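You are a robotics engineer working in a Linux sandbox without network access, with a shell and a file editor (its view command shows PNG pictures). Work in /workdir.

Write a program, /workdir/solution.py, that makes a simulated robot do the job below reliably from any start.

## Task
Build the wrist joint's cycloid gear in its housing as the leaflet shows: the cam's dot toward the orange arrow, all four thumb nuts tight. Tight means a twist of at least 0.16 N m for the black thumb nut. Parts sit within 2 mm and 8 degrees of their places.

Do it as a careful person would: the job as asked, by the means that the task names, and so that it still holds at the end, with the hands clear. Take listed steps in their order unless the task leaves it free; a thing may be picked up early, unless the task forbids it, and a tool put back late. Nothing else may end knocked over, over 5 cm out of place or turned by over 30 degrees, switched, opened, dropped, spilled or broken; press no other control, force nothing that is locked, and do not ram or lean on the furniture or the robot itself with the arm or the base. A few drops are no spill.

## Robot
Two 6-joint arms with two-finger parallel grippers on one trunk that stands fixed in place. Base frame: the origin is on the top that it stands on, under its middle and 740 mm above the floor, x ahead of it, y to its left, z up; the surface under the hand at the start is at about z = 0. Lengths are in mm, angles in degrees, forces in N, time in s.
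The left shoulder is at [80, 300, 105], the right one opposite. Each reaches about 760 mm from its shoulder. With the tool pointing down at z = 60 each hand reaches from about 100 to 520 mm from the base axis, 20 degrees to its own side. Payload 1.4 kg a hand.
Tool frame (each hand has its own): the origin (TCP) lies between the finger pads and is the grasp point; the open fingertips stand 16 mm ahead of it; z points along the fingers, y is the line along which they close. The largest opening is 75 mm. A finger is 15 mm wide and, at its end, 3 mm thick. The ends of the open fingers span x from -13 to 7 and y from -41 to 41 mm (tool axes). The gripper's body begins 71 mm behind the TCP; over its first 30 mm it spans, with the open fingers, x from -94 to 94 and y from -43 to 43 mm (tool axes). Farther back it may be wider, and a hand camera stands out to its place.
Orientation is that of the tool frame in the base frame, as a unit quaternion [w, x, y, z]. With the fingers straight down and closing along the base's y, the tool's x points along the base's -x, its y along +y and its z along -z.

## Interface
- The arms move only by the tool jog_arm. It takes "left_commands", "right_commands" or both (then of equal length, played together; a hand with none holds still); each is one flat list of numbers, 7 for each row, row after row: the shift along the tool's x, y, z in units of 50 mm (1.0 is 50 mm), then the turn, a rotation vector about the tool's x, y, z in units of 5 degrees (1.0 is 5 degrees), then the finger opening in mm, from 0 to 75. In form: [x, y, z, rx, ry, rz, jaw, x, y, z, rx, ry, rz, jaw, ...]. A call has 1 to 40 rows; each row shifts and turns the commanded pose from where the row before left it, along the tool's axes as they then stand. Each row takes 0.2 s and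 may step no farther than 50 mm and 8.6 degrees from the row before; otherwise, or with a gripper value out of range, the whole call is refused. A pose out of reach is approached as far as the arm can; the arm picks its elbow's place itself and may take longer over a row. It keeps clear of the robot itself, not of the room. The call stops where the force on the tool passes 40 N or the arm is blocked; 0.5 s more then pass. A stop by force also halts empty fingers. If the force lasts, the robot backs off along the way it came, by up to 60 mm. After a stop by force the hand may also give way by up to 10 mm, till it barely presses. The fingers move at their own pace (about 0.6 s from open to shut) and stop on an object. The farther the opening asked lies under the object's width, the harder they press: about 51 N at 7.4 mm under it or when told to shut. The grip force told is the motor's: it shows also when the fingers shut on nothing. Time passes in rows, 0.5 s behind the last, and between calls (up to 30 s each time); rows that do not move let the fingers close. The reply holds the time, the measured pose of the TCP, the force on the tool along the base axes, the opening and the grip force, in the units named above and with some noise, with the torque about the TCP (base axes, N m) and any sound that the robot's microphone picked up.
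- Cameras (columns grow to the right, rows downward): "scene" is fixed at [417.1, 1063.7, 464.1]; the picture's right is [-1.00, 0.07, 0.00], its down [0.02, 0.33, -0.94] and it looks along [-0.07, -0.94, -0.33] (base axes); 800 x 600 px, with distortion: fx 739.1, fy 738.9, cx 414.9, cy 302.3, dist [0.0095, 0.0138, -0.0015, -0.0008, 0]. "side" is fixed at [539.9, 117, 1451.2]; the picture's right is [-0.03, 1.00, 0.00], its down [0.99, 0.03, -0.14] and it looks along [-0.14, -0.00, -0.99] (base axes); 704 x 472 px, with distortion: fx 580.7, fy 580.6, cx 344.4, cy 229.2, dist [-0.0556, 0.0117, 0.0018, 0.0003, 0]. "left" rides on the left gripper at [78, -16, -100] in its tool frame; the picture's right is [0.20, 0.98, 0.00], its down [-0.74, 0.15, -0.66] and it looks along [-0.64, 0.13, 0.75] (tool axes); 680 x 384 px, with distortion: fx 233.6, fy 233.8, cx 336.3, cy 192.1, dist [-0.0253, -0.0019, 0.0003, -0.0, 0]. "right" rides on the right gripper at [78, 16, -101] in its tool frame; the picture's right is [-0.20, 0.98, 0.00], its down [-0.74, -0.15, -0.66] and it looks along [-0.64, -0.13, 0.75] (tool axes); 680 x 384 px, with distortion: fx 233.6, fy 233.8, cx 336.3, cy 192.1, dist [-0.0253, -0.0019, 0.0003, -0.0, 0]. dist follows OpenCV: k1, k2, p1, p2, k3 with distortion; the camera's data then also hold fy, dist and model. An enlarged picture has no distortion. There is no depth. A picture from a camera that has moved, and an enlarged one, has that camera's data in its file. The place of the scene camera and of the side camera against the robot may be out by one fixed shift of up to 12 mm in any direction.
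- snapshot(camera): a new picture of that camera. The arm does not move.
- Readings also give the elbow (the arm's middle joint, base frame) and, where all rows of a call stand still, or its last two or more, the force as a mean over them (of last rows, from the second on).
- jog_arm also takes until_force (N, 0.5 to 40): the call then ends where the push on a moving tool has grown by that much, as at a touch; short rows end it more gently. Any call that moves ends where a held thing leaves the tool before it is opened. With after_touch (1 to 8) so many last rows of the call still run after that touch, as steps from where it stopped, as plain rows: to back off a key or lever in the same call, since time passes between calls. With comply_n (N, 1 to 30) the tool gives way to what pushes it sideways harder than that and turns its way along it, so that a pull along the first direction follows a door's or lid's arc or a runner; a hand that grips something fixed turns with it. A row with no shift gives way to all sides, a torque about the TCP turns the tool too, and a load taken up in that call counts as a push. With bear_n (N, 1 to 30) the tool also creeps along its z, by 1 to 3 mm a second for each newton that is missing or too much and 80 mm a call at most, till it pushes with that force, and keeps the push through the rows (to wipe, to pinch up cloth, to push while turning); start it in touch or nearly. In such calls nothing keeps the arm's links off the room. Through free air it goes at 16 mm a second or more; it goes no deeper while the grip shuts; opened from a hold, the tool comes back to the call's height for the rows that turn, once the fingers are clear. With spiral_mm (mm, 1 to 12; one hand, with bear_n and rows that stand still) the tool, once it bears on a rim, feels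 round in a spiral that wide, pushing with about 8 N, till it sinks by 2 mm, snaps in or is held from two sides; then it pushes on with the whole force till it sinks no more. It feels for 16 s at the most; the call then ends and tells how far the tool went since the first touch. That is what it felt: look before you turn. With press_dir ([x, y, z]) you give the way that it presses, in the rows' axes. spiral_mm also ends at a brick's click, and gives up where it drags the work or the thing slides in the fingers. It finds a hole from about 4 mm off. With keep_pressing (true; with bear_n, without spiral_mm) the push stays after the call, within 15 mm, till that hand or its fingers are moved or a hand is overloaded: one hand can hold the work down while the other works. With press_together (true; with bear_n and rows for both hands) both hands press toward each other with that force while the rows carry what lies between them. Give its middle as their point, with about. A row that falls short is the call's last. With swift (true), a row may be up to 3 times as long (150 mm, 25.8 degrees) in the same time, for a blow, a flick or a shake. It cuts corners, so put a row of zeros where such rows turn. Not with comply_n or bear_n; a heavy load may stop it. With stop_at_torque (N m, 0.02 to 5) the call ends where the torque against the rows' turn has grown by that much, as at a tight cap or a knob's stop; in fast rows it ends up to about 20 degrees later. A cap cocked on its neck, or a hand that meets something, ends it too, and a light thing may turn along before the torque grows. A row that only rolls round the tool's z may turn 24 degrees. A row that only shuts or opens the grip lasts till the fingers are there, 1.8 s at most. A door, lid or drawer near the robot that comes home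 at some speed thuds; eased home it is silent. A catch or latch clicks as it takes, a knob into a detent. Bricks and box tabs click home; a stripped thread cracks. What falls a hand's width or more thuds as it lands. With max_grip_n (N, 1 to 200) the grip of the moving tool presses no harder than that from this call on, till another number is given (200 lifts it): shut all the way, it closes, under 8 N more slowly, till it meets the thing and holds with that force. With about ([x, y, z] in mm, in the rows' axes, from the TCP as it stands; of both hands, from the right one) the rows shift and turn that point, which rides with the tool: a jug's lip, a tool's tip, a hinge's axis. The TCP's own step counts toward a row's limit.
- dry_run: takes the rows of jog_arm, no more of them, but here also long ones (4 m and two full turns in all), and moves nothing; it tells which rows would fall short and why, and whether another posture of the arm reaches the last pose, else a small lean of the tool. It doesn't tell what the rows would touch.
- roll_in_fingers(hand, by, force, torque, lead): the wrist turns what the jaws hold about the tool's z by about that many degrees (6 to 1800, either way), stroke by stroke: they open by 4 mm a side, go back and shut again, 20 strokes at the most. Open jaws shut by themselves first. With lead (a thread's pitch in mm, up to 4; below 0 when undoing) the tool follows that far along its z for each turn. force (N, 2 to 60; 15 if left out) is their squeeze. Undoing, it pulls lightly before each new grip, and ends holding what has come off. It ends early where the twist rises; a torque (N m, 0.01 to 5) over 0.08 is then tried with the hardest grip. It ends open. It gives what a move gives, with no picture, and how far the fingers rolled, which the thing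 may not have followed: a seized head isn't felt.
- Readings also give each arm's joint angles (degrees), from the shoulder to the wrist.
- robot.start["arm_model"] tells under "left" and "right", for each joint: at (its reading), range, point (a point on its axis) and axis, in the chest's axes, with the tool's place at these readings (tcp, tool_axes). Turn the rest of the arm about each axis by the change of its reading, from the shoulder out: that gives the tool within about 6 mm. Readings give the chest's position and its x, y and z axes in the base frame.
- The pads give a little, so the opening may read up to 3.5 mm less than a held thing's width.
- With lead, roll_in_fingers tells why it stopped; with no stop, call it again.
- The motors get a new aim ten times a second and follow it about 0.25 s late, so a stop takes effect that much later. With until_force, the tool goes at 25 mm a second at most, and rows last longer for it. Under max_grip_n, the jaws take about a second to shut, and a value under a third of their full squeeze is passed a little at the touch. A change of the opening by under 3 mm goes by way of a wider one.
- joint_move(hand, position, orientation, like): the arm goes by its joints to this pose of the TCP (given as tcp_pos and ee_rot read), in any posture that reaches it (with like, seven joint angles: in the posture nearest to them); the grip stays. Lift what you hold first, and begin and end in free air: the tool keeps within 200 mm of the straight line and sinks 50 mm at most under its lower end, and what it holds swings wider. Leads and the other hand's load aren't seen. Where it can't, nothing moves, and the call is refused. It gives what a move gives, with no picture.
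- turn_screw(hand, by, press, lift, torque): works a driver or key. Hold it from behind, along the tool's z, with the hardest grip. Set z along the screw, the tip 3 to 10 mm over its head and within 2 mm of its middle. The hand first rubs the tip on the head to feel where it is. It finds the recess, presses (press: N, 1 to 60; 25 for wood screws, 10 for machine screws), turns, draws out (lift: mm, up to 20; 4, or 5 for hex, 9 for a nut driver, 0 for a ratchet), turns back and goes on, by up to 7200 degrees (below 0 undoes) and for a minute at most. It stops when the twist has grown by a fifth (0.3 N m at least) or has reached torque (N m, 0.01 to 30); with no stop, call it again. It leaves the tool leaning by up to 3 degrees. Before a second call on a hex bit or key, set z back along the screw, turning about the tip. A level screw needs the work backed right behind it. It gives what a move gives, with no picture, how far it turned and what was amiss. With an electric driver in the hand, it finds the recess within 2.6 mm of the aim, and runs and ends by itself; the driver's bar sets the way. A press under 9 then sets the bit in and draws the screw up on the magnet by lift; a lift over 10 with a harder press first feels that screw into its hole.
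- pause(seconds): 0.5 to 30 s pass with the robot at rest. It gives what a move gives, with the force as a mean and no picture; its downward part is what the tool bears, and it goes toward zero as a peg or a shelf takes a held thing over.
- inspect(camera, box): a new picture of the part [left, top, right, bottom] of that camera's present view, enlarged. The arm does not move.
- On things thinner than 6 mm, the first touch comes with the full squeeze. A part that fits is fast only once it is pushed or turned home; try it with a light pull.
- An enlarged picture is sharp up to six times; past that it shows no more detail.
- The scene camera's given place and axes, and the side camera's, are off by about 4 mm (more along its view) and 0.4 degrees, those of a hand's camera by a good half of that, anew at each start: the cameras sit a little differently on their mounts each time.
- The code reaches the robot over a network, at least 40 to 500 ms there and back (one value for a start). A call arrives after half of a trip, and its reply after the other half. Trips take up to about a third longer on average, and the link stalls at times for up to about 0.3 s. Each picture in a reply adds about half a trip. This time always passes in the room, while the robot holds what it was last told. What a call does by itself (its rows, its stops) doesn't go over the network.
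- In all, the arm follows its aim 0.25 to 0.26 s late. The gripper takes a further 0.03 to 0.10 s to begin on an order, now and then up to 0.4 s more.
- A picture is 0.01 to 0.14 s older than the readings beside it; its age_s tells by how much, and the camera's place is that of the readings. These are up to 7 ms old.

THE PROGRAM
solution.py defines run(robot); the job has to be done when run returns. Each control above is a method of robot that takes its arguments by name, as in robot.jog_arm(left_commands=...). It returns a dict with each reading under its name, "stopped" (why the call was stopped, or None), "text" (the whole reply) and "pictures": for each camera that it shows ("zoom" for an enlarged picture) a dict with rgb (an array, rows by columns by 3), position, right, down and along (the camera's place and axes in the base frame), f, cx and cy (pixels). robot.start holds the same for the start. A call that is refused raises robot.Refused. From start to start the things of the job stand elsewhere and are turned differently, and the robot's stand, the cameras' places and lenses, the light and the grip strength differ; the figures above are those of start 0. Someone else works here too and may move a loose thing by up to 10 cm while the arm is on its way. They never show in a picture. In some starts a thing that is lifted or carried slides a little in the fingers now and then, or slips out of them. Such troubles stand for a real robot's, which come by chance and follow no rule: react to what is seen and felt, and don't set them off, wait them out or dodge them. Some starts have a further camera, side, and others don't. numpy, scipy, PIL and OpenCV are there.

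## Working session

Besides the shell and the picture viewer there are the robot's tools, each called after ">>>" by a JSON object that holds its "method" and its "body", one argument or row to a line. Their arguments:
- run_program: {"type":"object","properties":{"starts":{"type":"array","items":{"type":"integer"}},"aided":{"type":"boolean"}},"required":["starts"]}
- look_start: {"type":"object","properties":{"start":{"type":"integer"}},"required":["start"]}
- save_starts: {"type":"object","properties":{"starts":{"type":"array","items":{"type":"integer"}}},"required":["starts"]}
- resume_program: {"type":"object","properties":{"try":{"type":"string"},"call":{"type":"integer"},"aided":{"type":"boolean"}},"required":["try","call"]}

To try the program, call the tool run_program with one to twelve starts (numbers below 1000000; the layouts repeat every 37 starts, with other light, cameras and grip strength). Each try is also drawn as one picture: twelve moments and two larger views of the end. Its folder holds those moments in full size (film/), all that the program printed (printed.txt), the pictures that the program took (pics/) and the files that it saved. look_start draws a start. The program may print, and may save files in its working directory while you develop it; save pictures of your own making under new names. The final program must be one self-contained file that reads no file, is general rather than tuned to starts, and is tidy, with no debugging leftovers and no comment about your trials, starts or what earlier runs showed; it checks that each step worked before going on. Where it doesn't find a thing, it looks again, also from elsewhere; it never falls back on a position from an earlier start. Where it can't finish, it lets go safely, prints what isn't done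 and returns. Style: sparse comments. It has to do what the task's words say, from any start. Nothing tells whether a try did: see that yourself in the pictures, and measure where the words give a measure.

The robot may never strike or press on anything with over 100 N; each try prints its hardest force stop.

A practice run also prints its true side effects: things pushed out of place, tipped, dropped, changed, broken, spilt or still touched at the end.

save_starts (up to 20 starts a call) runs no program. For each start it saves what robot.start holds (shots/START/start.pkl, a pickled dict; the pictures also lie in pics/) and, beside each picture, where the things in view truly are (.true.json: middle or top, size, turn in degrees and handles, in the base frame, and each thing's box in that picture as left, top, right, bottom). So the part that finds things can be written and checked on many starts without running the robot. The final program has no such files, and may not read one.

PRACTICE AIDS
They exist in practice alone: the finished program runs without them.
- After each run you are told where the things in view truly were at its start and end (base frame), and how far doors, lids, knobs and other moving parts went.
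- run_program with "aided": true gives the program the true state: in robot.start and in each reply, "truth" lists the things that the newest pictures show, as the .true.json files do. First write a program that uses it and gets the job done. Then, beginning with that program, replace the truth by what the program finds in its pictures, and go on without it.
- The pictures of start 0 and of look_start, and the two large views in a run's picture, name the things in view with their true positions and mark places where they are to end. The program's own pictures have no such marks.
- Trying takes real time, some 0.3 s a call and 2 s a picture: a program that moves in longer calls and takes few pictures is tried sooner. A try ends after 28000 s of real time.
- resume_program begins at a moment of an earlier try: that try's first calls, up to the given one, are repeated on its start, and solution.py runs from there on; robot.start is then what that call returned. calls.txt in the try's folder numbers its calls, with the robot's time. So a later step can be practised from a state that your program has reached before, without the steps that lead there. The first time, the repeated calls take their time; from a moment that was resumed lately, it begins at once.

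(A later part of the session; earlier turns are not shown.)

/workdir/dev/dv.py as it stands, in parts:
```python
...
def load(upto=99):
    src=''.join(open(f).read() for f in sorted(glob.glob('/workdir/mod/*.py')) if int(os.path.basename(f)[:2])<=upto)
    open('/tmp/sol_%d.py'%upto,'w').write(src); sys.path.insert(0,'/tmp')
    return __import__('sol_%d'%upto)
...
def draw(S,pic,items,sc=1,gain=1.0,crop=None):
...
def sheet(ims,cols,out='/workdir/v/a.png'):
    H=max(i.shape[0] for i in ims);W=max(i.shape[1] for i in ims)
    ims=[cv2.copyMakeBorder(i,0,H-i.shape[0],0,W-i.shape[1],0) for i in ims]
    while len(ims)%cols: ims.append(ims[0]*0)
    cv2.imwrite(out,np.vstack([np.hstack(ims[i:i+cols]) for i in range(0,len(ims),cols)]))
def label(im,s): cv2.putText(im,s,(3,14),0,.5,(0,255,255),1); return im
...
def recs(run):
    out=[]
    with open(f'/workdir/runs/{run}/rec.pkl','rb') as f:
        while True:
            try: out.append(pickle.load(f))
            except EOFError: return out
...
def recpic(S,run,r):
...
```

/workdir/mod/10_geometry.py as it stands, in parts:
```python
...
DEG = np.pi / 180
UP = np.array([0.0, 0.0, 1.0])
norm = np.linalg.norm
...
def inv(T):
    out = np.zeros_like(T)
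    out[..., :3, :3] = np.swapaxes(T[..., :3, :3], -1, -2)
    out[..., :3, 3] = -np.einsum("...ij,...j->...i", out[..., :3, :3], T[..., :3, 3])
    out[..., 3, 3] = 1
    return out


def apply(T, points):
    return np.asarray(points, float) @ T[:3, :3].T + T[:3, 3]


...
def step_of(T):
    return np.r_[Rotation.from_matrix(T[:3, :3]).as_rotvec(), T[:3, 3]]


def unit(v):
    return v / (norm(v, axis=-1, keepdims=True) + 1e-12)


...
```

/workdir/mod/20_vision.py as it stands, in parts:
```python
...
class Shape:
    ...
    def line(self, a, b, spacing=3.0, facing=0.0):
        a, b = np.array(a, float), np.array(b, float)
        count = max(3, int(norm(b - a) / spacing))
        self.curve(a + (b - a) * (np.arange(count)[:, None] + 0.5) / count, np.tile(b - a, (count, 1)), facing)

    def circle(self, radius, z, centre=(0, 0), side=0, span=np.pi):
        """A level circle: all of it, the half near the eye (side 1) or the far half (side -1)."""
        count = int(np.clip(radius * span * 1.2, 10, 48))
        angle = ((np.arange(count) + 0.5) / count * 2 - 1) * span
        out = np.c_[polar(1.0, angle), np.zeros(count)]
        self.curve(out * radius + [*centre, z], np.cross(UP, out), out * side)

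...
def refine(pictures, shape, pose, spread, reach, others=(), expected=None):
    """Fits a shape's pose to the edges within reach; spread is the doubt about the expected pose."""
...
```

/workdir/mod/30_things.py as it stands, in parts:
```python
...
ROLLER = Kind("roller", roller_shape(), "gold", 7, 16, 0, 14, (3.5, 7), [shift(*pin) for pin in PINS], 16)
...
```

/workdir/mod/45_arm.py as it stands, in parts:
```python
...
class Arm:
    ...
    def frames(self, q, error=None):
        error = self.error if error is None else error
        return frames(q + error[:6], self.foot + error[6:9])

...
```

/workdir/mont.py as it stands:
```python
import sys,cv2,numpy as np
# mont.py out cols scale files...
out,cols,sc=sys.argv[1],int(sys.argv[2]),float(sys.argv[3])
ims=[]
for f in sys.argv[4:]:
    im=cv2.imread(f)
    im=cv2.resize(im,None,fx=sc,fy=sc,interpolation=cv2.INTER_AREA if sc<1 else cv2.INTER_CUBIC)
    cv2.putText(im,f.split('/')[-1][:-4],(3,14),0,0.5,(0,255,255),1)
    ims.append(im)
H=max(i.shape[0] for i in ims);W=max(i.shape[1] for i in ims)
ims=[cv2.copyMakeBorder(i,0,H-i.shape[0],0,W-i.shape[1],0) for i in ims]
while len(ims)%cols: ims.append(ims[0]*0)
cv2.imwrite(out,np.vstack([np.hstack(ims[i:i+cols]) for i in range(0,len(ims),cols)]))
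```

```bash
cd /workdir; grep 'RANGE\|STROKE\|NUT\|push\|!' runs/012_start4/log.txt | cut -c1-190; echo; tail -8 runs/012_start3/log.txt | cut -c1-150; for s in 0 2 6 7; do echo $s; grep 'SEATED' runs/012_start$s/log.txt | cut -c13-; done
```

```text
 194.7   77     push 2.75 2 [ 0.12  0.09  0.15 -0.62 -0.19  6.81] [ 0.4 -1.1  3.4]
 195.9   77     push -4.5 2 [-0.54 -0.72  0.17 -0.6   0.02  6.25] [-0.5  0.4 10. ]
 195.9   77 RANGE -112 120 6.25
 200.4   77 STROKE 0 112 lev [0.11 0.07 6.38] lag [ 0.1   0.63  0.38 -0.27  0.1   0.47] [-0.8  0.9  3.4] [-0.14  0.14  0.02] 21.6
 207.9   78 NUT 0.95 [-0.71  1.01  0.    0.3   0.43  6.66] 74
 217.3   78 STROKE 1 232 lev [-1.22 -0.65  5.28] lag [-0.33 -0.01  0.53 -0.54 -0.74  0.22] [1.  0.5 3.4] [-0.17  0.06  0.05] 21.9
 224.9   78 NUT 0.98 [-0.64  1.   -0.    0.17  0.17  6.01] 76
 233.0   78 STROKE 2 232 lev [-0.57  0.2   4.54] lag [-0.47  0.17  0.37 -0.48 -0.53 -0.24] [-1.  -0.3 -0.3] [-0.14  0.09  0.01] 21.2
 240.6   79 NUT 0.99 [-0.63  0.99 -0.    0.25  0.18  5.47] 78
 248.8   79 STROKE 3 232 lev [-0.79 -0.47  3.09] lag [-0.19 -0.04  0.31 -0.29 -0.47  0.29] [ 1.3  0.7 -0.3] [-0.11  0.01  0.02] 21.3
 256.4   80 NUT 0.99 [-0.51  0.93 -0.    0.31 -0.19  4.92] 80
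 265.9   80 STROKE 4 232 lev [-0.32 -0.44  3.32] lag [-0.45  0.08  0.41 -0.34 -0.62  0.05] [ 1.2 -0.2  0.6] [0.   0.27 0.04] 21.9
 273.5   80 NUT 0.99 [-0.8   0.92 -0.    0.11  0.37  4.06] 82
 282.4   80 STROKE 5 232 lev [-0.47  0.26  2.79] lag [-0.63  0.36  0.3  -0.38 -0.66 -0.13] [-0.6 -0.8  2.4] [-0.1   0.22  0.01] 21.5
 289.9   81 NUT 0.96 [-0.58  1.07 -0.    0.34  0.08  3.22] 84
 299.9   81 STROKE 6 232 lev [-0.48 -0.07  2.34] lag [-0.34  0.49  0.28 -0.34 -0.44 -0.15] [0.7 0.8 1.5] [-0.11  0.28  0.  ] 21.1
 307.4   81 NUT 0.98 [-0.47  0.98 -0.    0.51 -0.34  2.74] 86
 317.5   81 STROKE 7 232 lev [-0.66 -0.54  2.  ] lag [-0.28  0.23  0.5  -0.45 -0.55  0.22] [0.5 0.4 3.4] [-0.14  0.06  0.03] 21.9
 325.0   82 NUT 0.94 [-0.54  1.12  0.   -0.08  1.09  2.08] 88
 334.6   82 STROKE 8 232 lev [-0.65 -0.34  0.69] lag [-0.43  0.3   0.31 -0.29 -0.66  0.24] [0.8 0.9 1.2] [-0.14  0.05  0.05] 21.5
 342.1   82 NUT 0.96 [-0.6   0.93 -0.    0.29  0.09  1.5 ] 90
 352.2   82 STROKE 9 232 lev [3.82 2.37 0.69] lag [-0.73  0.67  0.12  0.48  0.41  1.72] [-0.6  0.9  0.6] [-0.07  0.07  0.39] 21.3
 359.7   83 NUT 0.95 [-0.63  1.2   0.    0.25  0.22  0.82] 92

 157.3   58 STATE survey
 166.8   60   ident cam 0.24 120 [ 328.9  -116.61   -0.01] 91.17 51
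 166.8   60   ident thumb nut 0.3 40 [ 331.65 -146.19   -0.28] 0.0 52
 166.8   60 blob black [ 328.99 -118.23    9.  ] 0.7 None
 166.8   61   ident cam 0.24 120 [388.52 -64.93  -0.18] -72.9 53
 166.8   61   ident thumb nut 0.32 41 [398.95 -78.21  -0.56] -0.0 54
 166.8   61 blob black [378.43 -70.63   9.  ] 0.2 None
 166.8   62   ident thumb nut 0.0 0 [0. 0. 0.] 0.0 55
0
SEATED cam 1 [ 0.18  0.   -0.13  0.51  0.34  1.17]
SEATED roller 0 [-0.18  0.02  0.18 -0.04  0.33  0.26]
SEATED roller 0 [ 0.33 -0.05  0.32  0.17  0.36 -0.31]
SEATED roller 0 [ 0.17 -0.14 -0.04 -0.03 -0.13  0.44]
SEATED roller 0 [-0.05  0.15  0.05 -0.23  0.01  0.65]
SEATED roller 0 [-0.01 -0.15 -0.01 -0.    0.28  0.46]
SEATED roller 0 [ 0.19 -0.46  0.1   1.63  0.66 -1.09]
SEATED roller 0 [-0.06 -0.22  0.12  2.52  1.46 -1.63]
2
SEATED cam 0 [ 0.22  0.15  0.15  0.52 -0.24  0.87]
SEATED roller 0 [ 0.07  0.17  0.37 -0.71 -0.04  1.25]
SEATED roller 0 [ 0.24 -0.07 -0.01 -0.55 -0.37  0.88]
SEATED roller 0 [ 0.42  0.01 -0.02 -0.3  -0.43  1.03]
SEATED roller 3 [-0.35 -0.71  0.18  2.4  -2.12 -1.54]
SEATED roller 0 [ 0.16  0.31  0.06 -0.66 -1.26  1.86]
6
SEATED cam 0 [ 0.01  0.36  0.26 -0.54 -0.76  1.18]
SEATED roller 0 [-0.02 -0.35  0.01  0.55 -0.04  0.  ]
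SEATED roller 0 [ 0.79 -0.09 -0.22 -0.35  0.21  0.39]
SEATED roller 0 [ 0.   -0.17  0.09 -0.24  0.12  0.85]
SEATED roller 1 [-0.08 -0.47  0.    2.59 -0.42 -0.29]
SEATED roller 0 [ 0.2   0.11 -0.2  -0.04  0.19  0.6 ]
SEATED roller 0 [-0.14  0.46 -0.13 -0.46  0.13  0.84]
SEATED roller 0 [-0.4  -0.33 -0.16  0.09  0.28  0.08]
SEATED roller 0 [-0.06 -0.06  0.33 -0.05  0.33 -0.24]
SEATED disc 0 [-0.31  0.09 -0.04  0.2  -0.79  0.14]
7
SEATED cam 0 [ 0.39 -0.15  0.09  0.15  0.24  0.33]
SEATED roller 0 [-0.14  0.12 -0.08  0.16  0.22  0.03]
SEATED roller 0 [ 0.44 -0.2  -0.18  1.28  1.11 -0.88]
SEATED roller 0 [-0.12  0.3  -0.03  0.71  0.27 -0.16]
SEATED roller 0 [ 0.08 -0.04 -0.26  1.61  0.32 -1.01]
SEATED roller 0 [ 0.14 -0.13 -0.09  0.52  0.74 -0.66]
SEATED roller 0 [-0.23  0.18 -0.09  0.53  0.36 -0.37]
SEATED roller 0 [-0.41  0.05  0.04 -0.12  0.58 -0.38]
SEATED roller 0 [ 1.04 -0.48 -0.44  1.38  2.6  -1.22]
SEATED disc 0 [ 0.18 -0.01 -0.37  0.3   0.23  0.27]
SEATED flange 0 [-0.12 -0.25 -0.03 -0.27  0.17  0.79]
SEATED bearing 0 [ 0.03 -0.46 -0.43  0.64 -0.22  1.84]
SEATED cover 0 [-0.94 -0.34 -0.02  0.88 -0.25  0.62]
```

```bash
cd /workdir && for s in 0 2; do awk '/PLAN/{buf=""} {buf=buf"\n"$0} END{print buf}' runs/012_start$s/log.txt | grep -v 'blob\|ident cam\|ident thumb' | cut -c1-160; done; awk '/PLAN/{buf=""} {buf=buf"\n"$0} END{print buf}' runs/012_start6/log.txt | tail -5 | cut -c1-200;  awk '/PLAN cover/{f=1} f' runs/012_start7/log.txt | grep -v 'blob\|ident cam\|ident thumb\|settle' | cut -c1-160; python3 mont.py v/a.png 3 0.7 runs/012_start3/ov_055* $(ls runs/012_start7/ov_* | tail -8)
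```

```text
 536.4  130 PLAN roller 7 3.4 True
 546.6  131   ident roller 0.89 102 [727.77 192.53   1.64] -0.0 166
 546.6  131 pick roller left q [-7.74 60.82 39.82 30.07  4.57  2.51] seen [-4.72  2.58  1.64] lag [ 0.22 -0.64  1.25 -0.73  0.14  0.38]
 549.5  131     steer [  6.46   3.04 -23.53] -> [-0.59 -2.44  0.24] lag [ 0.24 -0.03  0.17 -0.21  0.17  0.35] [-1.1 -0.7  0.4]
 551.0  131     steer [  5.16   1.63 -10.21] -> [-2.02 -2.21 -0.04] lag [ 0.23  0.57 -1.01  0.26  0.16  0.34] [-1.3  0.2  0.6]
 552.0  131     settle [ 3.28  1.99 -2.66] -> [-0.99  0.53 -2.46]
 553.0  131     settle [-0.99  0.53 -2.46] -> [0.45 0.96 1.77]
 554.0  131     settle [0.45 0.96 1.77] -> [ 0.31 -0.29  2.84]
 554.0  131   at [2.4  0.2  1.55] lag [ 0.23  0.49 -1.63  1.16  0.    0.16]
 555.2  131   width 12.8 [1.52 0.69 1.5 ]
 556.9  131     steer [-9.44  0.97 22.07] -> [ 0.47 -0.76 -9.  ] lag [ 0.12 -0.96  0.1   0.41  0.28  0.18] [3.  0.6 0.4]
 556.9  132   hold roller 0.72 61 [0.31 0.01 0.26] [0.34 1.5  0.  ] 167
 556.9  132 TROUBLE there is no place for the roller

 520.0  149 PLAN roller 5 0.24 False
 526.9  151   ident roller 0.97 102 [256.82  90.53   4.81] 0.0 196
 526.9  151 pick roller right q [59.29 38.26 66.77 70.8  -0.04 -0.28] seen [-2.16  5.55  4.81] lag [-0.04 -0.37  0.38 -0.26  0.27 -0.15]
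 531.2  151     steer [ -0.04   6.85 -23.88] -> [1.14 1.62 3.66] lag [ 0.11 -0.45  1.6  -1.15  0.17 -0.09] [ 1.4 -0.2 -0.1]
 532.6  151     steer [ -0.66  -0.79 -14.61] -> [1.12 0.53 2.3 ] lag [ 0.17 -0.19  0.85 -0.67  0.17 -0.13] [ 0.3 -0.2  0.9]
 533.7  151     settle [-0.97 -0.31 -5.29] -> [-0.5   0.38  0.7 ]
 534.6  151     settle [-0.5   0.38  0.7 ] -> [0.04 0.64 1.14]
 535.6  151     settle [0.04 0.64 1.14] -> [0.04 0.64 1.14]
 535.6  151   at [ 0.72 -0.28  1.02] lag [ 0.22 -0.53  0.58 -0.54  0.02 -0.11]
 536.7  151   width 12.9 [0.01 0.57 1.  ]
 538.2  151     steer [-0.54 -2.08 22.9 ] -> [ 0.34 -0.21 -3.72] lag [-0.02 -0.63  0.2  -0.07 -0.21 -0.06] [ 0.   0.1 -0.3]
 538.2  151   hold roller 0.91 53 [-1.87 -0.02 -1.48] [ 0.85 -0.47  0.  ] 197
 538.2  152 TROUBLE there is no place for the roller
 542.3  149   width 17.8 [-0.12 -0.08 -0.67]
 543.7  149     steer [-0.84  1.72 21.24] -> [-1.75  2.01 -1.74] lag [ 0.46  0.09 -0.46 -0.06  0.24  0.39] [ 0.4  0.9 -0.8]
 543.7  149   hold flange 0.88 256 [-0.64 -0.55  0.64] [-0.38  0.92  0.19] 197
 546.7  149   ! stopped in row 8 (left hand): the held thing left the tool; the commanded pose is now the measured one
 546.7  149 TROUBLE the left arm was stopped: stopped in row 8 (left hand): the held thing left the tool; the commanded pose is now the measured one
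 658.2  154 PLAN cover 0 0.61 False
 664.4  157   ident cover 0.94 267 [ 519.03 -293.44   -2.79] 51.12 213
 664.4  157 pick cover right q [ -0.14  33.28  72.1   52.84  -6.51 -20.49] seen [-1.05  0.58 -2.79] lag [ 0.05  0.52 -0.57  0.44  0.08  0.11]
 668.9  157     steer [  3.35   2.43 -31.74] -> [-0.1  -0.7   2.47] lag [ 0.1   0.42 -0.16  0.02  0.11  0.28] [ 0.8 -0.3  0.1]
 670.2  157     steer [  1.7    1.32 -13.34] -> [ 0.23 -0.82  2.43] lag [ 0.16  0.32  0.01 -0.07  0.21  0.19] [-0.3 -0.4 -0.2]
 673.0  157   at [ 0.79 -0.49  0.03] lag [ 0.15  0.33 -0.48  0.3   0.11 -0.18]
 674.6  157   width 47.2 [1.22 0.14 0.34]
 676.1  157     steer [-2.18 -0.99 22.43] -> [ -7.19   0.   -14.95] lag [-0.04 -1.21 -1.22  0.05 -0.13 -0.12] [ 2.7 -0.3 -2.2]
 676.1  157   hold cover 0.92 246 [ 0.12  0.11 -0.85] [-0.26  0.25  0.55] 214
 680.7  158 set cover 0 right q [29.33  8.09 90.95 61.53  3.91 14.67] cost 0.02
 680.7  158   hold cover 0.92 246 [ 0.15  0.12 -0.86] [-0.25  0.3   0.53] 215
 680.7  159   look 1.0 21 [ 0.    0.   -0.02 -0.    0.7   0.1 ] 216
 680.7  159   miss [ 1.05  2.29  0.06 -5.95  3.41 26.33] lag [-0.05 -0.89 -1.23 -0.31  0.39 -0.08]
 684.8  159   hold cover 0.94 246 [ 0.14  0.06 -0.79] [-0.27  0.26  0.58] 217
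 684.8  160   look 0.97 58 [-0.65 -0.11 -0.12 -1.37 -3.02 -0.35] 218
 684.8  160   miss [-0.2  -0.15 -0.11 -0.51 -0.58 20.91] lag [-0.24 -0.6  -1.54 -0.25 -0.38 -0.45]
 687.2  160   hold cover 0.93 246 [ 0.14  0.06 -0.79] [-0.28  0.25  0.58] 219
 687.2  160   look 0.93 61 [-0.71 -0.09 -0.15 -1.18 -2.93 -0.57] 220
 687.2  160   miss [ 0.06 -0.86  0.38  2.1  -1.53 23.38] lag [-0.17 -0.49 -1.61 -0.17 -0.24 -0.17]
 691.3  161   hold cover 0.93 246 [ 0.14  0.06 -0.81] [-0.25  0.27  0.59] 221
 691.3  161   look 0.96 52 [-0.24 -0.03  0.05 -1.2   0.09  0.39] 222
 691.3  161   miss [-0.15 -0.08 -0.24 -0.1  -0.38 21.35] lag [-0.01 -0.38 -1.51 -0.15  0.01 -0.08]
 694.0  161     push 10.9 2 [-0.05  0.24 -0.2   0.69  0.16 13.72] [-0.5 -0.1 -2.5]
 695.5  161     push 1.72 2 [ 0.02  0.32 -0.2   0.55  0.06  3.94] [-0.1  0.2 -3.4]
 696.8  161     push -4.5 2 [-0.06  0.24 -0.2   0.5   0.64  1.22] [0.3 0.4 1. ]
 696.8  161   hold cover 0.88 217 [ 0.02  0.04 -0.75] [-0.45 -0.15  0.75] 223
 696.8  162   look 0.81 125 [-0.01  0.7   0.02 -1.12 -0.18  0.26] 224
 696.8  162 SEATED cover 0 [-0.94 -0.34 -0.02  0.88 -0.25  0.62]
 700.4  162     steer [-4.46 -3.05 16.26] -> [-1.   -0.74 -1.09] lag [ 0.04  0.35 -0.65  0.38 -0.01 -0.1 ] [-1.1  0.1 -1.2]
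 701.7  162     steer [ 1.    0.74 19.81] -> [-0.92 -1.37 -1.16] lag [ 0.1   0.63 -1.02  0.67 -0.09 -0.13] [ 0.2 -0.5 -1.2]
 701.7  162   look 0.57 111 [ 0.03  0.29 -0.16  0.99 -3.24 -2.74] 225
 701.7  163 SITS cover 0.69 229 [ 0.41 -0.03  0.18  1.35  0.88  1.21] 226
 701.7  163 STATE cover
```

View /workdir/v/a.png

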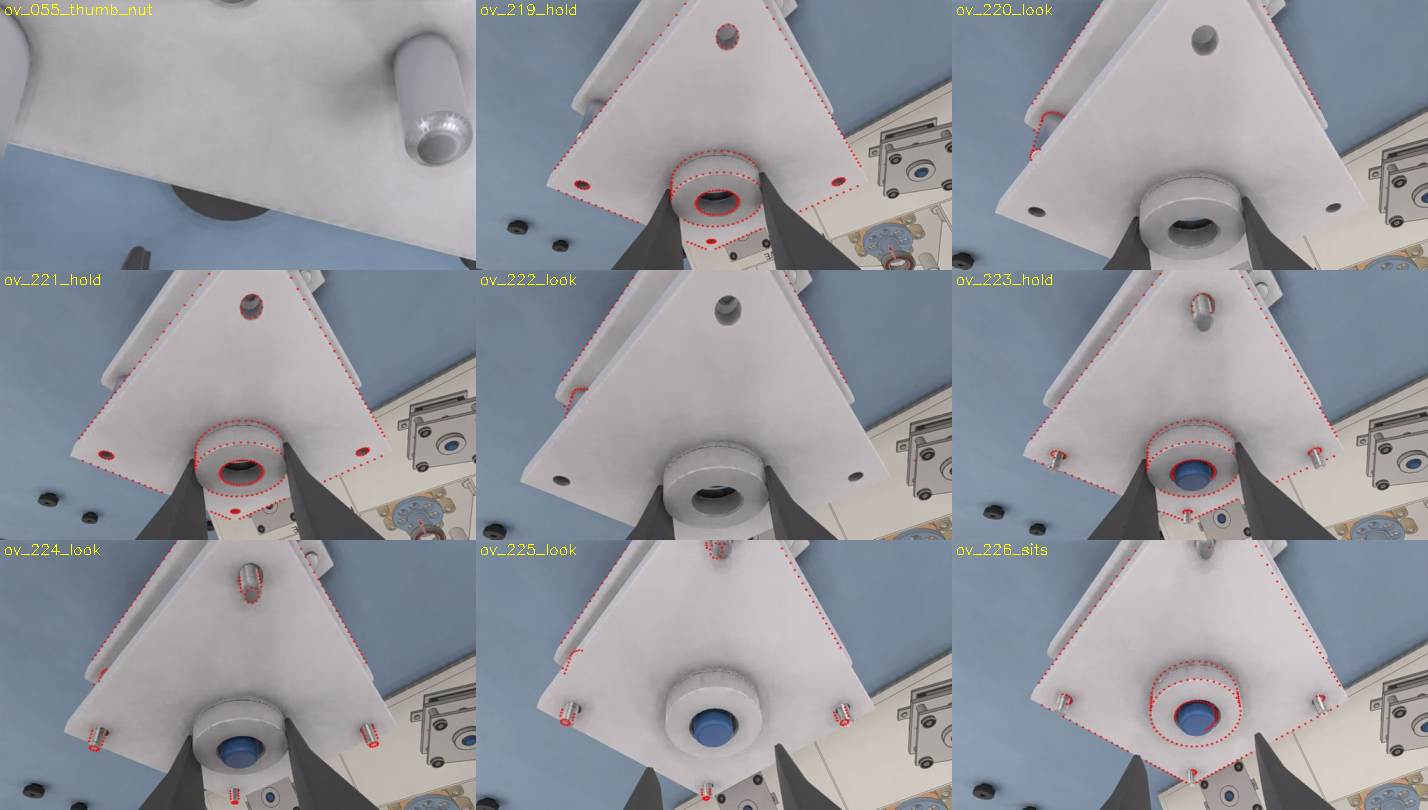

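```bash
cd /workdir/dev && cat > lag.py <<'E'
from dv import *
import matplotlib; matplotlib.use('Agg')
E
python3 -c "import matplotlib" ; cat > lag.py <<'E'
from dv import *
D=np.pi/180
rows=[]
for run in ('012_start7','012_start6','012_start2','012_start0'):
    M=[r for r in recs(run) if r['what']=='move']
    arm=max(('left','right'),key=lambda a:sum(r['arm']==a for r in M)); M=[r for r in M if r['arm']==arm and r['load']!='cover' and norm(r['force'])<3] if 0 else [r for r in M if r['arm']==arm and r['load']!='cover' and np.linalg.norm(r['force'])<3]
    A=np.array([r['path'][-1] for r in M])/D; Q=np.array([r['q'] for r in M])/D; Q0=np.array([r['before'][1] for r in M])/D; A0=np.array([r['before'][0] for r in M])/D
    ims=[]
    for j in range(6):
        im=np.full((220,250,3),255,'u1'); cv2.line(im,(0,110),(250,110),(200,200,200)); cv2.line(im,(125,0),(125,220),(200,200,200))
        x=np.arcsinh((A-Q0)[:,j]/.5)*30+125; y=110-(A-Q)[:,j]*60
        for a,b,m in zip(x,y,abs(Q-Q0)[:,j]): cv2.circle(im,(int(a),int(b)),1,(0,0,255) if m<.03 else (0,0,0),-1)
        ims.append(im)
    rows.append(np.hstack(ims))
    if run=='012_start7':
        ims=[]
        for j in range(6):
            im=np.full((220,250,3),255,'u1'); k=abs(Q-Q0)[:,j]>.3; q=Q[:,j]; lo,hi=np.percentile(q,[8,92])
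            for a,b,s in zip(((q-lo)/(hi-lo)*250)[k],(110-(A-Q)[:,j]*60)[k],np.sign(Q-Q0)[k,j]): cv2.circle(im,(int(a),int(b)),2,(0,150,0) if s>0 else (255,0,0),-1)
            ims.append(label(im,'%.0f..%.0f'%(lo,hi)))
        rows.append(np.hstack(ims))
cv2.imwrite('../v/a.png',np.vstack(rows))
E
python3 lag.py
```

```text
Traceback (most recent call last):
  File "<string>", line 1, in <module>
    import matplotlib
ModuleNotFoundError: No module named 'matplotlib'
```

View /workdir/v/a.png

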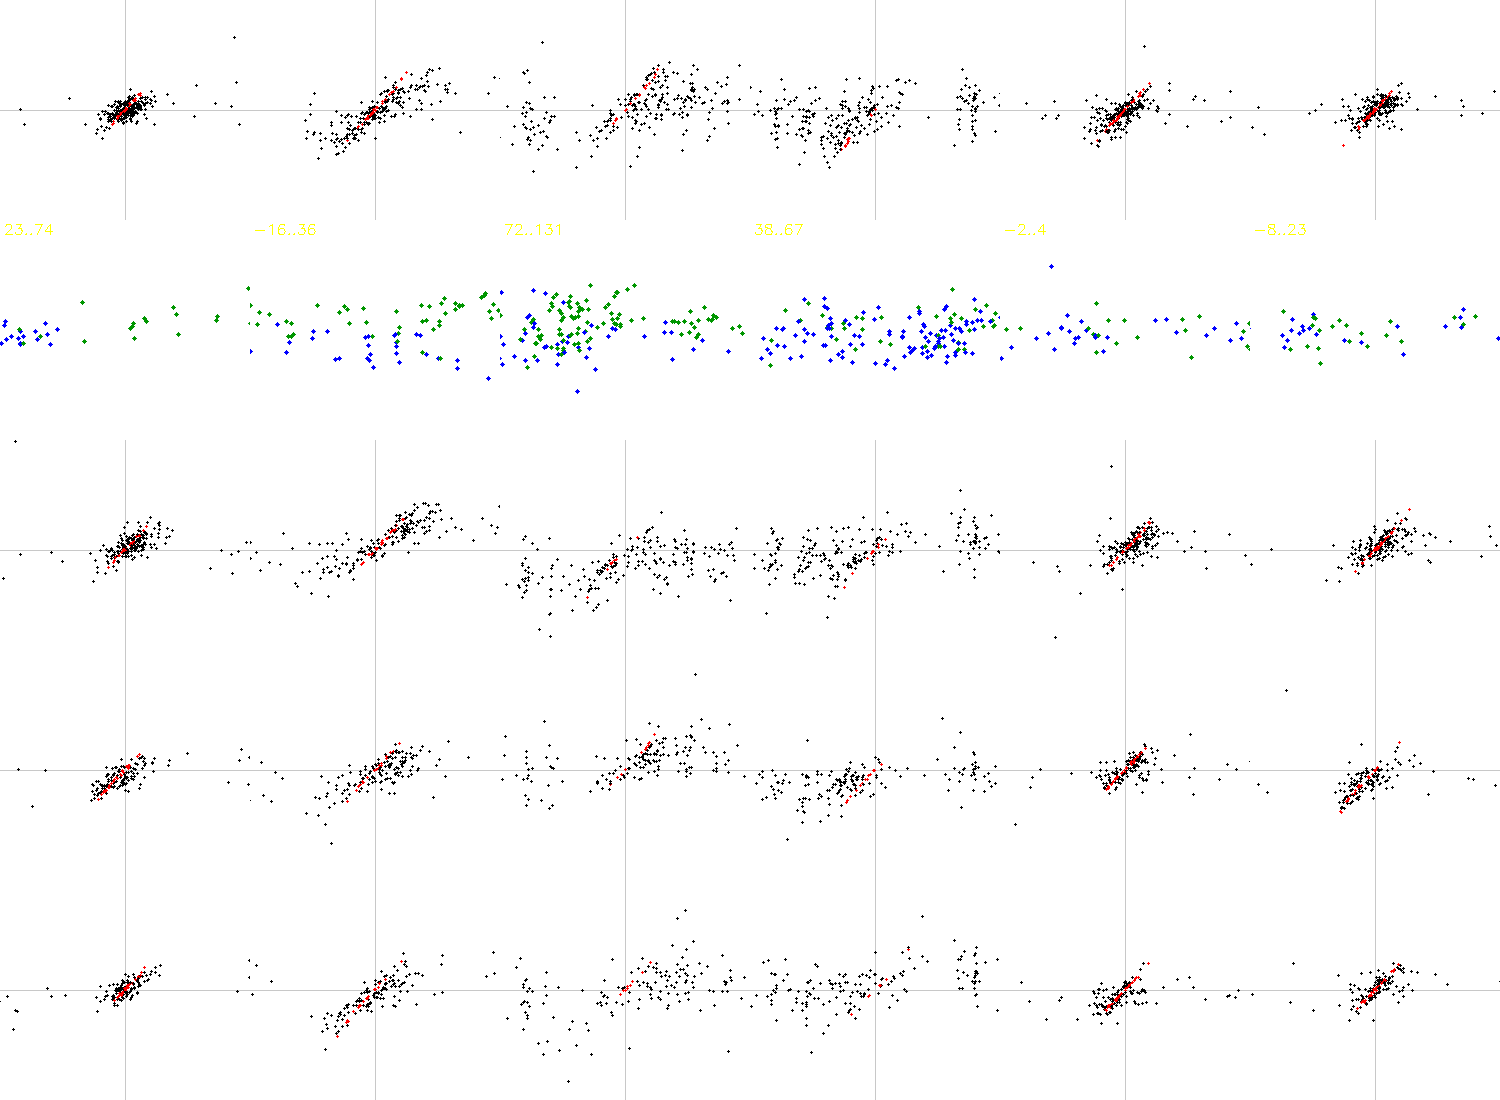

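```bash
cd /workdir/dev && cat > lag2.py <<'E'
from dv import *
S=load(45); from sol_45 import *
D=DEG
for run in ('012_start7','012_start6','012_start2','012_start0'):
    M=[r for r in recs(run) if r['what']=='move']
    arm=max(('left','right'),key=lambda a:sum(r['arm']==a for r in M)); M=[r for r in M if r['arm']==arm and r['load']!='cover' and norm(r['force'])<3 and abs(r['path'][-1]-r['q']).max()<2.5*D]
    A=np.array([r['path'][-1] for r in M]); Q=np.array([r['q'] for r in M]); Q0=np.array([r['before'][1] for r in M]); A0=np.array([r['before'][0] for r in M])
    L=(A-Q)/D; L0=(A0-Q0)/D; big=abs(A-A0).max(1)>1.5*D
    print(run,len(M),'sd',L.std(0),'mean',L.mean(0)); 
    for nm,k in (('big',big),('small',~big&(abs(A-A0).max(1)>0))):
      X=[];R=np.zeros((k.sum(),6))
      for j in range(6):
        s=np.tanh((A-Q0)[k,j]/D/.4); s0=np.tanh((A-A0)[k,j]/D/.4); B=np.c_[np.ones(k.sum()),s0,L0[k,j]]; c=np.linalg.lstsq(B,L[k,j],rcond=None)[0]; R[:,j]=L[k,j]-B@c; X.append(np.r_[c,R[:,j].std()])
      print(' ',nm,k.sum(),'dir',np.array(X)[:,1],'prev',np.array(X)[:,2],'res',np.array(X)[:,3],'corr23,34',np.corrcoef(R.T)[[1,2],[2,3]])
      Ta=frames(Q[k]+R*D,(0,0,0))[:,6]; Tq=frames(Q[k],(0,0,0))[:,6]; E=np.array([step_of(x) for x in inv(Tq)@Ta]); print('     cart res',E.std(0)/[D,D,D,1,1,1])
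E
python3 lag2.py
```

```text
012_start7 269 sd [0.17 0.32 0.35 0.31 0.2  0.17] mean [ 0.01 -0.02  0.05 -0.11 -0.06  0.02]
  big 124 dir [0.14 0.27 0.14 0.1  0.11 0.09] prev [0.06 0.36 0.34 0.26 0.36 0.38] res [0.18 0.22 0.3  0.27 0.19 0.15] corr23,34 [-0.5  -0.75]
     cart res [0.15 0.26 0.13 1.04 0.79 1.14]
  small 120 dir [0.   0.15 0.14 0.09 0.09 0.13] prev [0.66 0.76 0.67 0.73 0.58 0.47] res [0.1  0.13 0.22 0.2  0.14 0.13] corr23,34 [-0.5  -0.87]
     cart res [0.12 0.17 0.13 0.62 0.48 0.79]
012_start6 231 sd [0.23 0.32 0.34 0.31 0.25 0.2 ] mean [ 0.05  0.16 -0.26 -0.03  0.07  0.07]
  big 121 dir [0.03 0.32 0.18 0.16 0.23 0.17] prev [0.3  0.25 0.25 0.21 0.37 0.42] res [0.26 0.21 0.31 0.26 0.25 0.16] corr23,34 [-0.45 -0.67]
     cart res [0.16 0.27 0.14 1.5  0.77 1.17]
  small 85 dir [0.05 0.16 0.15 0.13 0.09 0.14] prev [0.84 0.59 0.38 0.41 0.45 0.58] res [0.1  0.14 0.21 0.2  0.14 0.13] corr23,34 [-0.61 -0.86]
     cart res [0.12 0.15 0.12 0.61 0.5  0.77]
012_start2 175 sd [0.27 0.28 0.32 0.26 0.28 0.26] mean [-0.12 -0.05  0.15 -0.2   0.02 -0.2 ]
  big 78 dir [0.23 0.23 0.19 0.16 0.15 0.14] prev [-0.03  0.14  0.14  0.09 -0.17  0.49] res [0.31 0.27 0.35 0.26 0.33 0.24] corr23,34 [-0.7  -0.73]
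     cart res [0.2  0.22 0.2  1.09 0.88 1.14]
  small 85 dir [ 0.07  0.16  0.17  0.14 -0.02  0.14] prev [ 0.73  0.56  0.28 -0.09  0.71  0.66] res [0.11 0.15 0.18 0.17 0.14 0.14] corr23,34 [-0.61 -0.78]
     cart res [0.15 0.14 0.12 0.51 0.48 0.67]
012_start0 161 sd [0.21 0.31 0.41 0.31 0.23 0.2 ] mean [ 0.01 -0.09 -0.03  0.08 -0.13  0.02]
  big 84 dir [0.16 0.24 0.19 0.15 0.23 0.13] prev [0.24 0.18 0.01 0.01 0.2  0.5 ] res [0.23 0.25 0.36 0.26 0.24 0.18] corr23,34 [-0.53 -0.81]
     cart res [0.17 0.24 0.14 0.96 0.74 1.49]
  small 61 dir [0.08 0.24 0.08 0.13 0.01 0.16] prev [0.59 0.66 0.62 0.45 0.51 0.44] res [0.1  0.13 0.26 0.22 0.14 0.15] corr23,34 [-0.27 -0.9 ]
     cart res [0.12 0.16 0.14 0.65 0.48 1.09]
```

```bash
cd /workdir/dev && cat > lag3.py <<'E'
from dv import *
S=load(45); from sol_45 import *
D=DEG; O=[]
for run in ('012_start7','012_start6','012_start2','012_start0'):
    M=[r for r in recs(run) if r['what']=='move' and r['load']!='cover' and norm(r['force'])<3 and abs(r['path'][-1]-r['q']).max()<2.5*D]
    for r in M:
        F=lambda q:frames(q,(0,0,0))[6]
        c=step_of(inv(F(r['before'][0]))@F(r['path'][-1])); m=step_of(inv(F(r['before'][1]))@F(r['q']))
        O.append([len(r['path']),norm(c[3:]),norm(c[:3])/D,norm(m[3:]),norm(m[:3])/D,norm((m-c)[3:]),norm((m-c)[:3])/D,(m[3:]@c[3:])/(c[3:]@c[3:]+1e-9)])
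O=np.array(O)
for lo,hi in ((0,.01),(.01,.55),(.55,.7),(.7,.85),(.85,1),(1,1.3),(1.3,2),(2,4),(4,8),(8,15),(15,40),(40,999)):
    k=(O[:,1]>=lo)&(O[:,1]<hi)
    if k.sum(): print(lo,hi,k.sum(),'rows',O[k,0].mean().round(1),'still',(O[k,3]<.15).mean().round(2),'err',np.sqrt((O[k,5:7]**2).mean(0)),'gain',np.median(O[k,7]).round(2))
k=(O[:,1]>.01)&(O[:,1]<1); print(O[k][np.argsort(O[k,1])][:40,1:7])
E
python3 lag3.py
```

```text
0 0.01 78 rows 1.0 still 0.03 err [1.63 0.27] gain 0.0
0.01 0.55 22 rows 1.0 still 0.05 err [0.97 0.24] gain 0.51
0.55 0.7 31 rows 1.0 still 0.13 err [1.   0.25] gain 1.09
0.7 0.85 35 rows 1.0 still 0.03 err [1.19 0.27] gain 0.85
0.85 1 32 rows 1.0 still 0.03 err [1.1  0.29] gain 1.0
1 1.3 54 rows 1.0 still 0.0 err [1.1  0.28] gain 0.88
1.3 2 59 rows 1.1 still 0.0 err [1.23 0.26] gain 0.69
2 4 69 rows 1.1 still 0.0 err [1.62 0.29] gain 1.05
4 8 52 rows 1.2 still 0.0 err [2.04 0.32] gain 1.08
8 15 105 rows 3.8 still 0.0 err [2.01 0.33] gain 0.91
15 40 191 rows 4.6 still 0.0 err [4.23 0.52] gain 0.95
40 999 151 rows 11.2 still 0.0 err [3.48 0.63] gain 1.0
[[0.41 0.18 1.68 0.75 1.43 0.59]
 [0.41 0.16 1.07 0.   0.86 0.16]
 [0.42 0.27 0.62 0.26 0.5  0.12]
 [0.43 0.11 0.   0.   0.43 0.11]
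 [0.44 0.19 1.42 0.44 1.7  0.38]
 [0.45 0.19 0.97 0.23 0.53 0.11]
 [0.45 0.29 0.37 0.11 0.44 0.24]
 [0.46 0.11 0.93 0.11 0.47 0.04]
 [0.46 0.14 1.33 0.28 1.49 0.19]
 [0.47 0.17 0.47 0.28 0.76 0.13]
 [0.47 0.16 1.59 0.34 1.58 0.26]
 [0.48 0.37 0.52 0.49 0.56 0.17]
 [0.48 0.08 1.49 0.2  1.21 0.21]
 [0.48 0.24 0.33 0.58 0.75 0.36]
 [0.5  0.08 0.36 0.   0.5  0.08]
 [0.5  0.11 1.17 0.1  0.93 0.12]
 [0.51 0.11 0.88 0.   0.69 0.11]
 [0.52 0.17 0.79 0.23 0.64 0.28]
 [0.53 0.09 1.51 0.36 1.21 0.32]
 [0.53 0.35 0.73 0.25 1.25 0.34]
 [0.54 0.15 0.71 0.26 1.05 0.12]
 [0.54 0.15 0.41 0.   0.5  0.15]
 [0.55 0.34 0.37 0.3  0.32 0.14]
 [0.56 0.1  1.15 0.38 0.67 0.31]
 [0.56 0.27 0.51 0.16 0.21 0.15]
 [0.57 0.24 3.38 0.53 2.96 0.36]
 [0.57 0.2  1.57 0.67 1.39 0.5 ]
 [0.58 0.29 0.14 0.   0.68 0.29]
 [0.6  0.1  0.51 0.44 0.57 0.39]
 [0.6  0.23 0.36 0.11 0.46 0.15]
 [0.6  0.16 0.64 0.36 0.53 0.25]
 [0.6  0.2  0.46 0.   1.   0.2 ]
 [0.61 0.13 1.64 0.29 1.14 0.18]
 [0.61 0.3  1.14 0.49 0.88 0.44]
 [0.61 0.15 1.19 0.   0.6  0.15]
 [0.61 0.07 0.52 0.   0.35 0.07]
 [0.61 0.24 1.71 0.55 1.55 0.33]
 [0.62 0.25 1.81 0.54 1.45 0.3 ]
 [0.62 0.14 1.05 0.16 0.64 0.27]
 [0.62 0.12 0.1  0.   0.67 0.12]]
```

```bash
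cd /workdir/dev && cat > inhand.py <<'E'
from dv import *
S=load(99); from sol_99 import *
ims=[]
for run in ('012_start7','012_start6','012_start2','012_start0'):
    R=recs(run); SH={r['n']:r for r in R if r['what']=='show'}
    for r in R:
        if r['what']!='seated': continue
        h=SH[r['n']-1]
        if h['kind']!='roller': continue
        p=recpic(S,run,h); eye=apply(inv(r['pose']),p.place[:3,3]); ray=unit(UP*8-eye)
        f=refine([p],ROLLER.shape,r['pose'],[.03,.03,.03,9,9,9],1.5); 
        d=lambda T:(apply(inv(r['pose'])@T,UP*8)-UP*8)@ray
        print(run[-1],h['n'],'fit %.1f first %.1f free %.1f q %.2f n %d'%(d(h['pose']),d(r['tool']@r['first']),d(f.pose),f.quality,f.count),'elev',round(np.degrees(np.arcsin(-ray[2]))),round(h['jaw'],1))
        if len(ims)<12 and h['n']%2==0 or abs(d(h['pose']))>2.5: ims.append(label(draw(S,p,[(ROLLER.shape,h['pose'])],2,1,330),'%s %d %.1f'%(run[-1],h['n'],d(h['pose']))))
sheet(ims[:12],4)
E
python3 inhand.py
```

```text
7 75 fit 0.3 first 0.4 free 2.2 q 0.92 n 51 elev 46 11.4
7 100 fit 0.6 first 1.0 free 10.3 q 0.80 n 54 elev 46 11.6
7 114 fit 1.8 first 2.3 free 2.1 q 0.95 n 56 elev 45 11.8
7 130 fit 1.1 first 1.5 free 2.6 q 0.98 n 51 elev 46 11.2
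7 144 fit 0.7 first 1.2 free 2.8 q 0.91 n 58 elev 46 11.9
7 158 fit 0.7 first 1.2 free 2.2 q 0.89 n 53 elev 46 11.4
6 83 fit -0.5 first -0.2 free 7.6 q 0.67 n 55 elev 38 11.7
6 97 fit -0.8 first -0.6 free 10.7 q 0.88 n 52 elev 45 11.5
6 117 fit 2.1 first 2.3 free 3.4 q 0.56 n 61 elev 40 11.7
6 131 fit -0.4 first -0.2 free 11.3 q 0.85 n 54 elev 46 11.5
6 145 fit -0.8 first -0.6 free 2.2 q 0.98 n 54 elev 46 11.4
6 159 fit 0.0 first 0.0 free 7.7 q 0.71 n 52 elev 37 11.7
6 171 fit 0.3 first 0.8 free 3.7 q 0.81 n 54 elev 37 11.7
2 107 fit -1.5 first -1.5 free 1.4 q 0.91 n 53 elev 55 11.5
2 123 fit -1.1 first -1.1 free 3.1 q 0.98 n 52 elev 45 11.6
2 138 fit -1.0 first -1.0 free 2.9 q 0.93 n 54 elev 46 11.6
2 187 fit -2.3 first -3.2 free 12.9 q 0.87 n 53 elev 45 11.6
0 77 fit -0.2 first -0.2 free 2.6 q 0.91 n 54 elev 46 11.5
0 93 fit 0.5 first 0.6 free 3.0 q 0.96 n 53 elev 45 11.3
0 109 fit -0.3 first -0.3 free 2.7 q 0.91 n 56 elev 45 11.8
0 125 fit -0.6 first -0.6 free 2.4 q 0.94 n 53 elev 46 11.4
0 139 fit -0.3 first -0.2 free 2.4 q 0.91 n 53 elev 45 11.2
0 151 fit 2.0 first 2.1 free 2.0 q 0.90 n 52 elev 46 11.6
```

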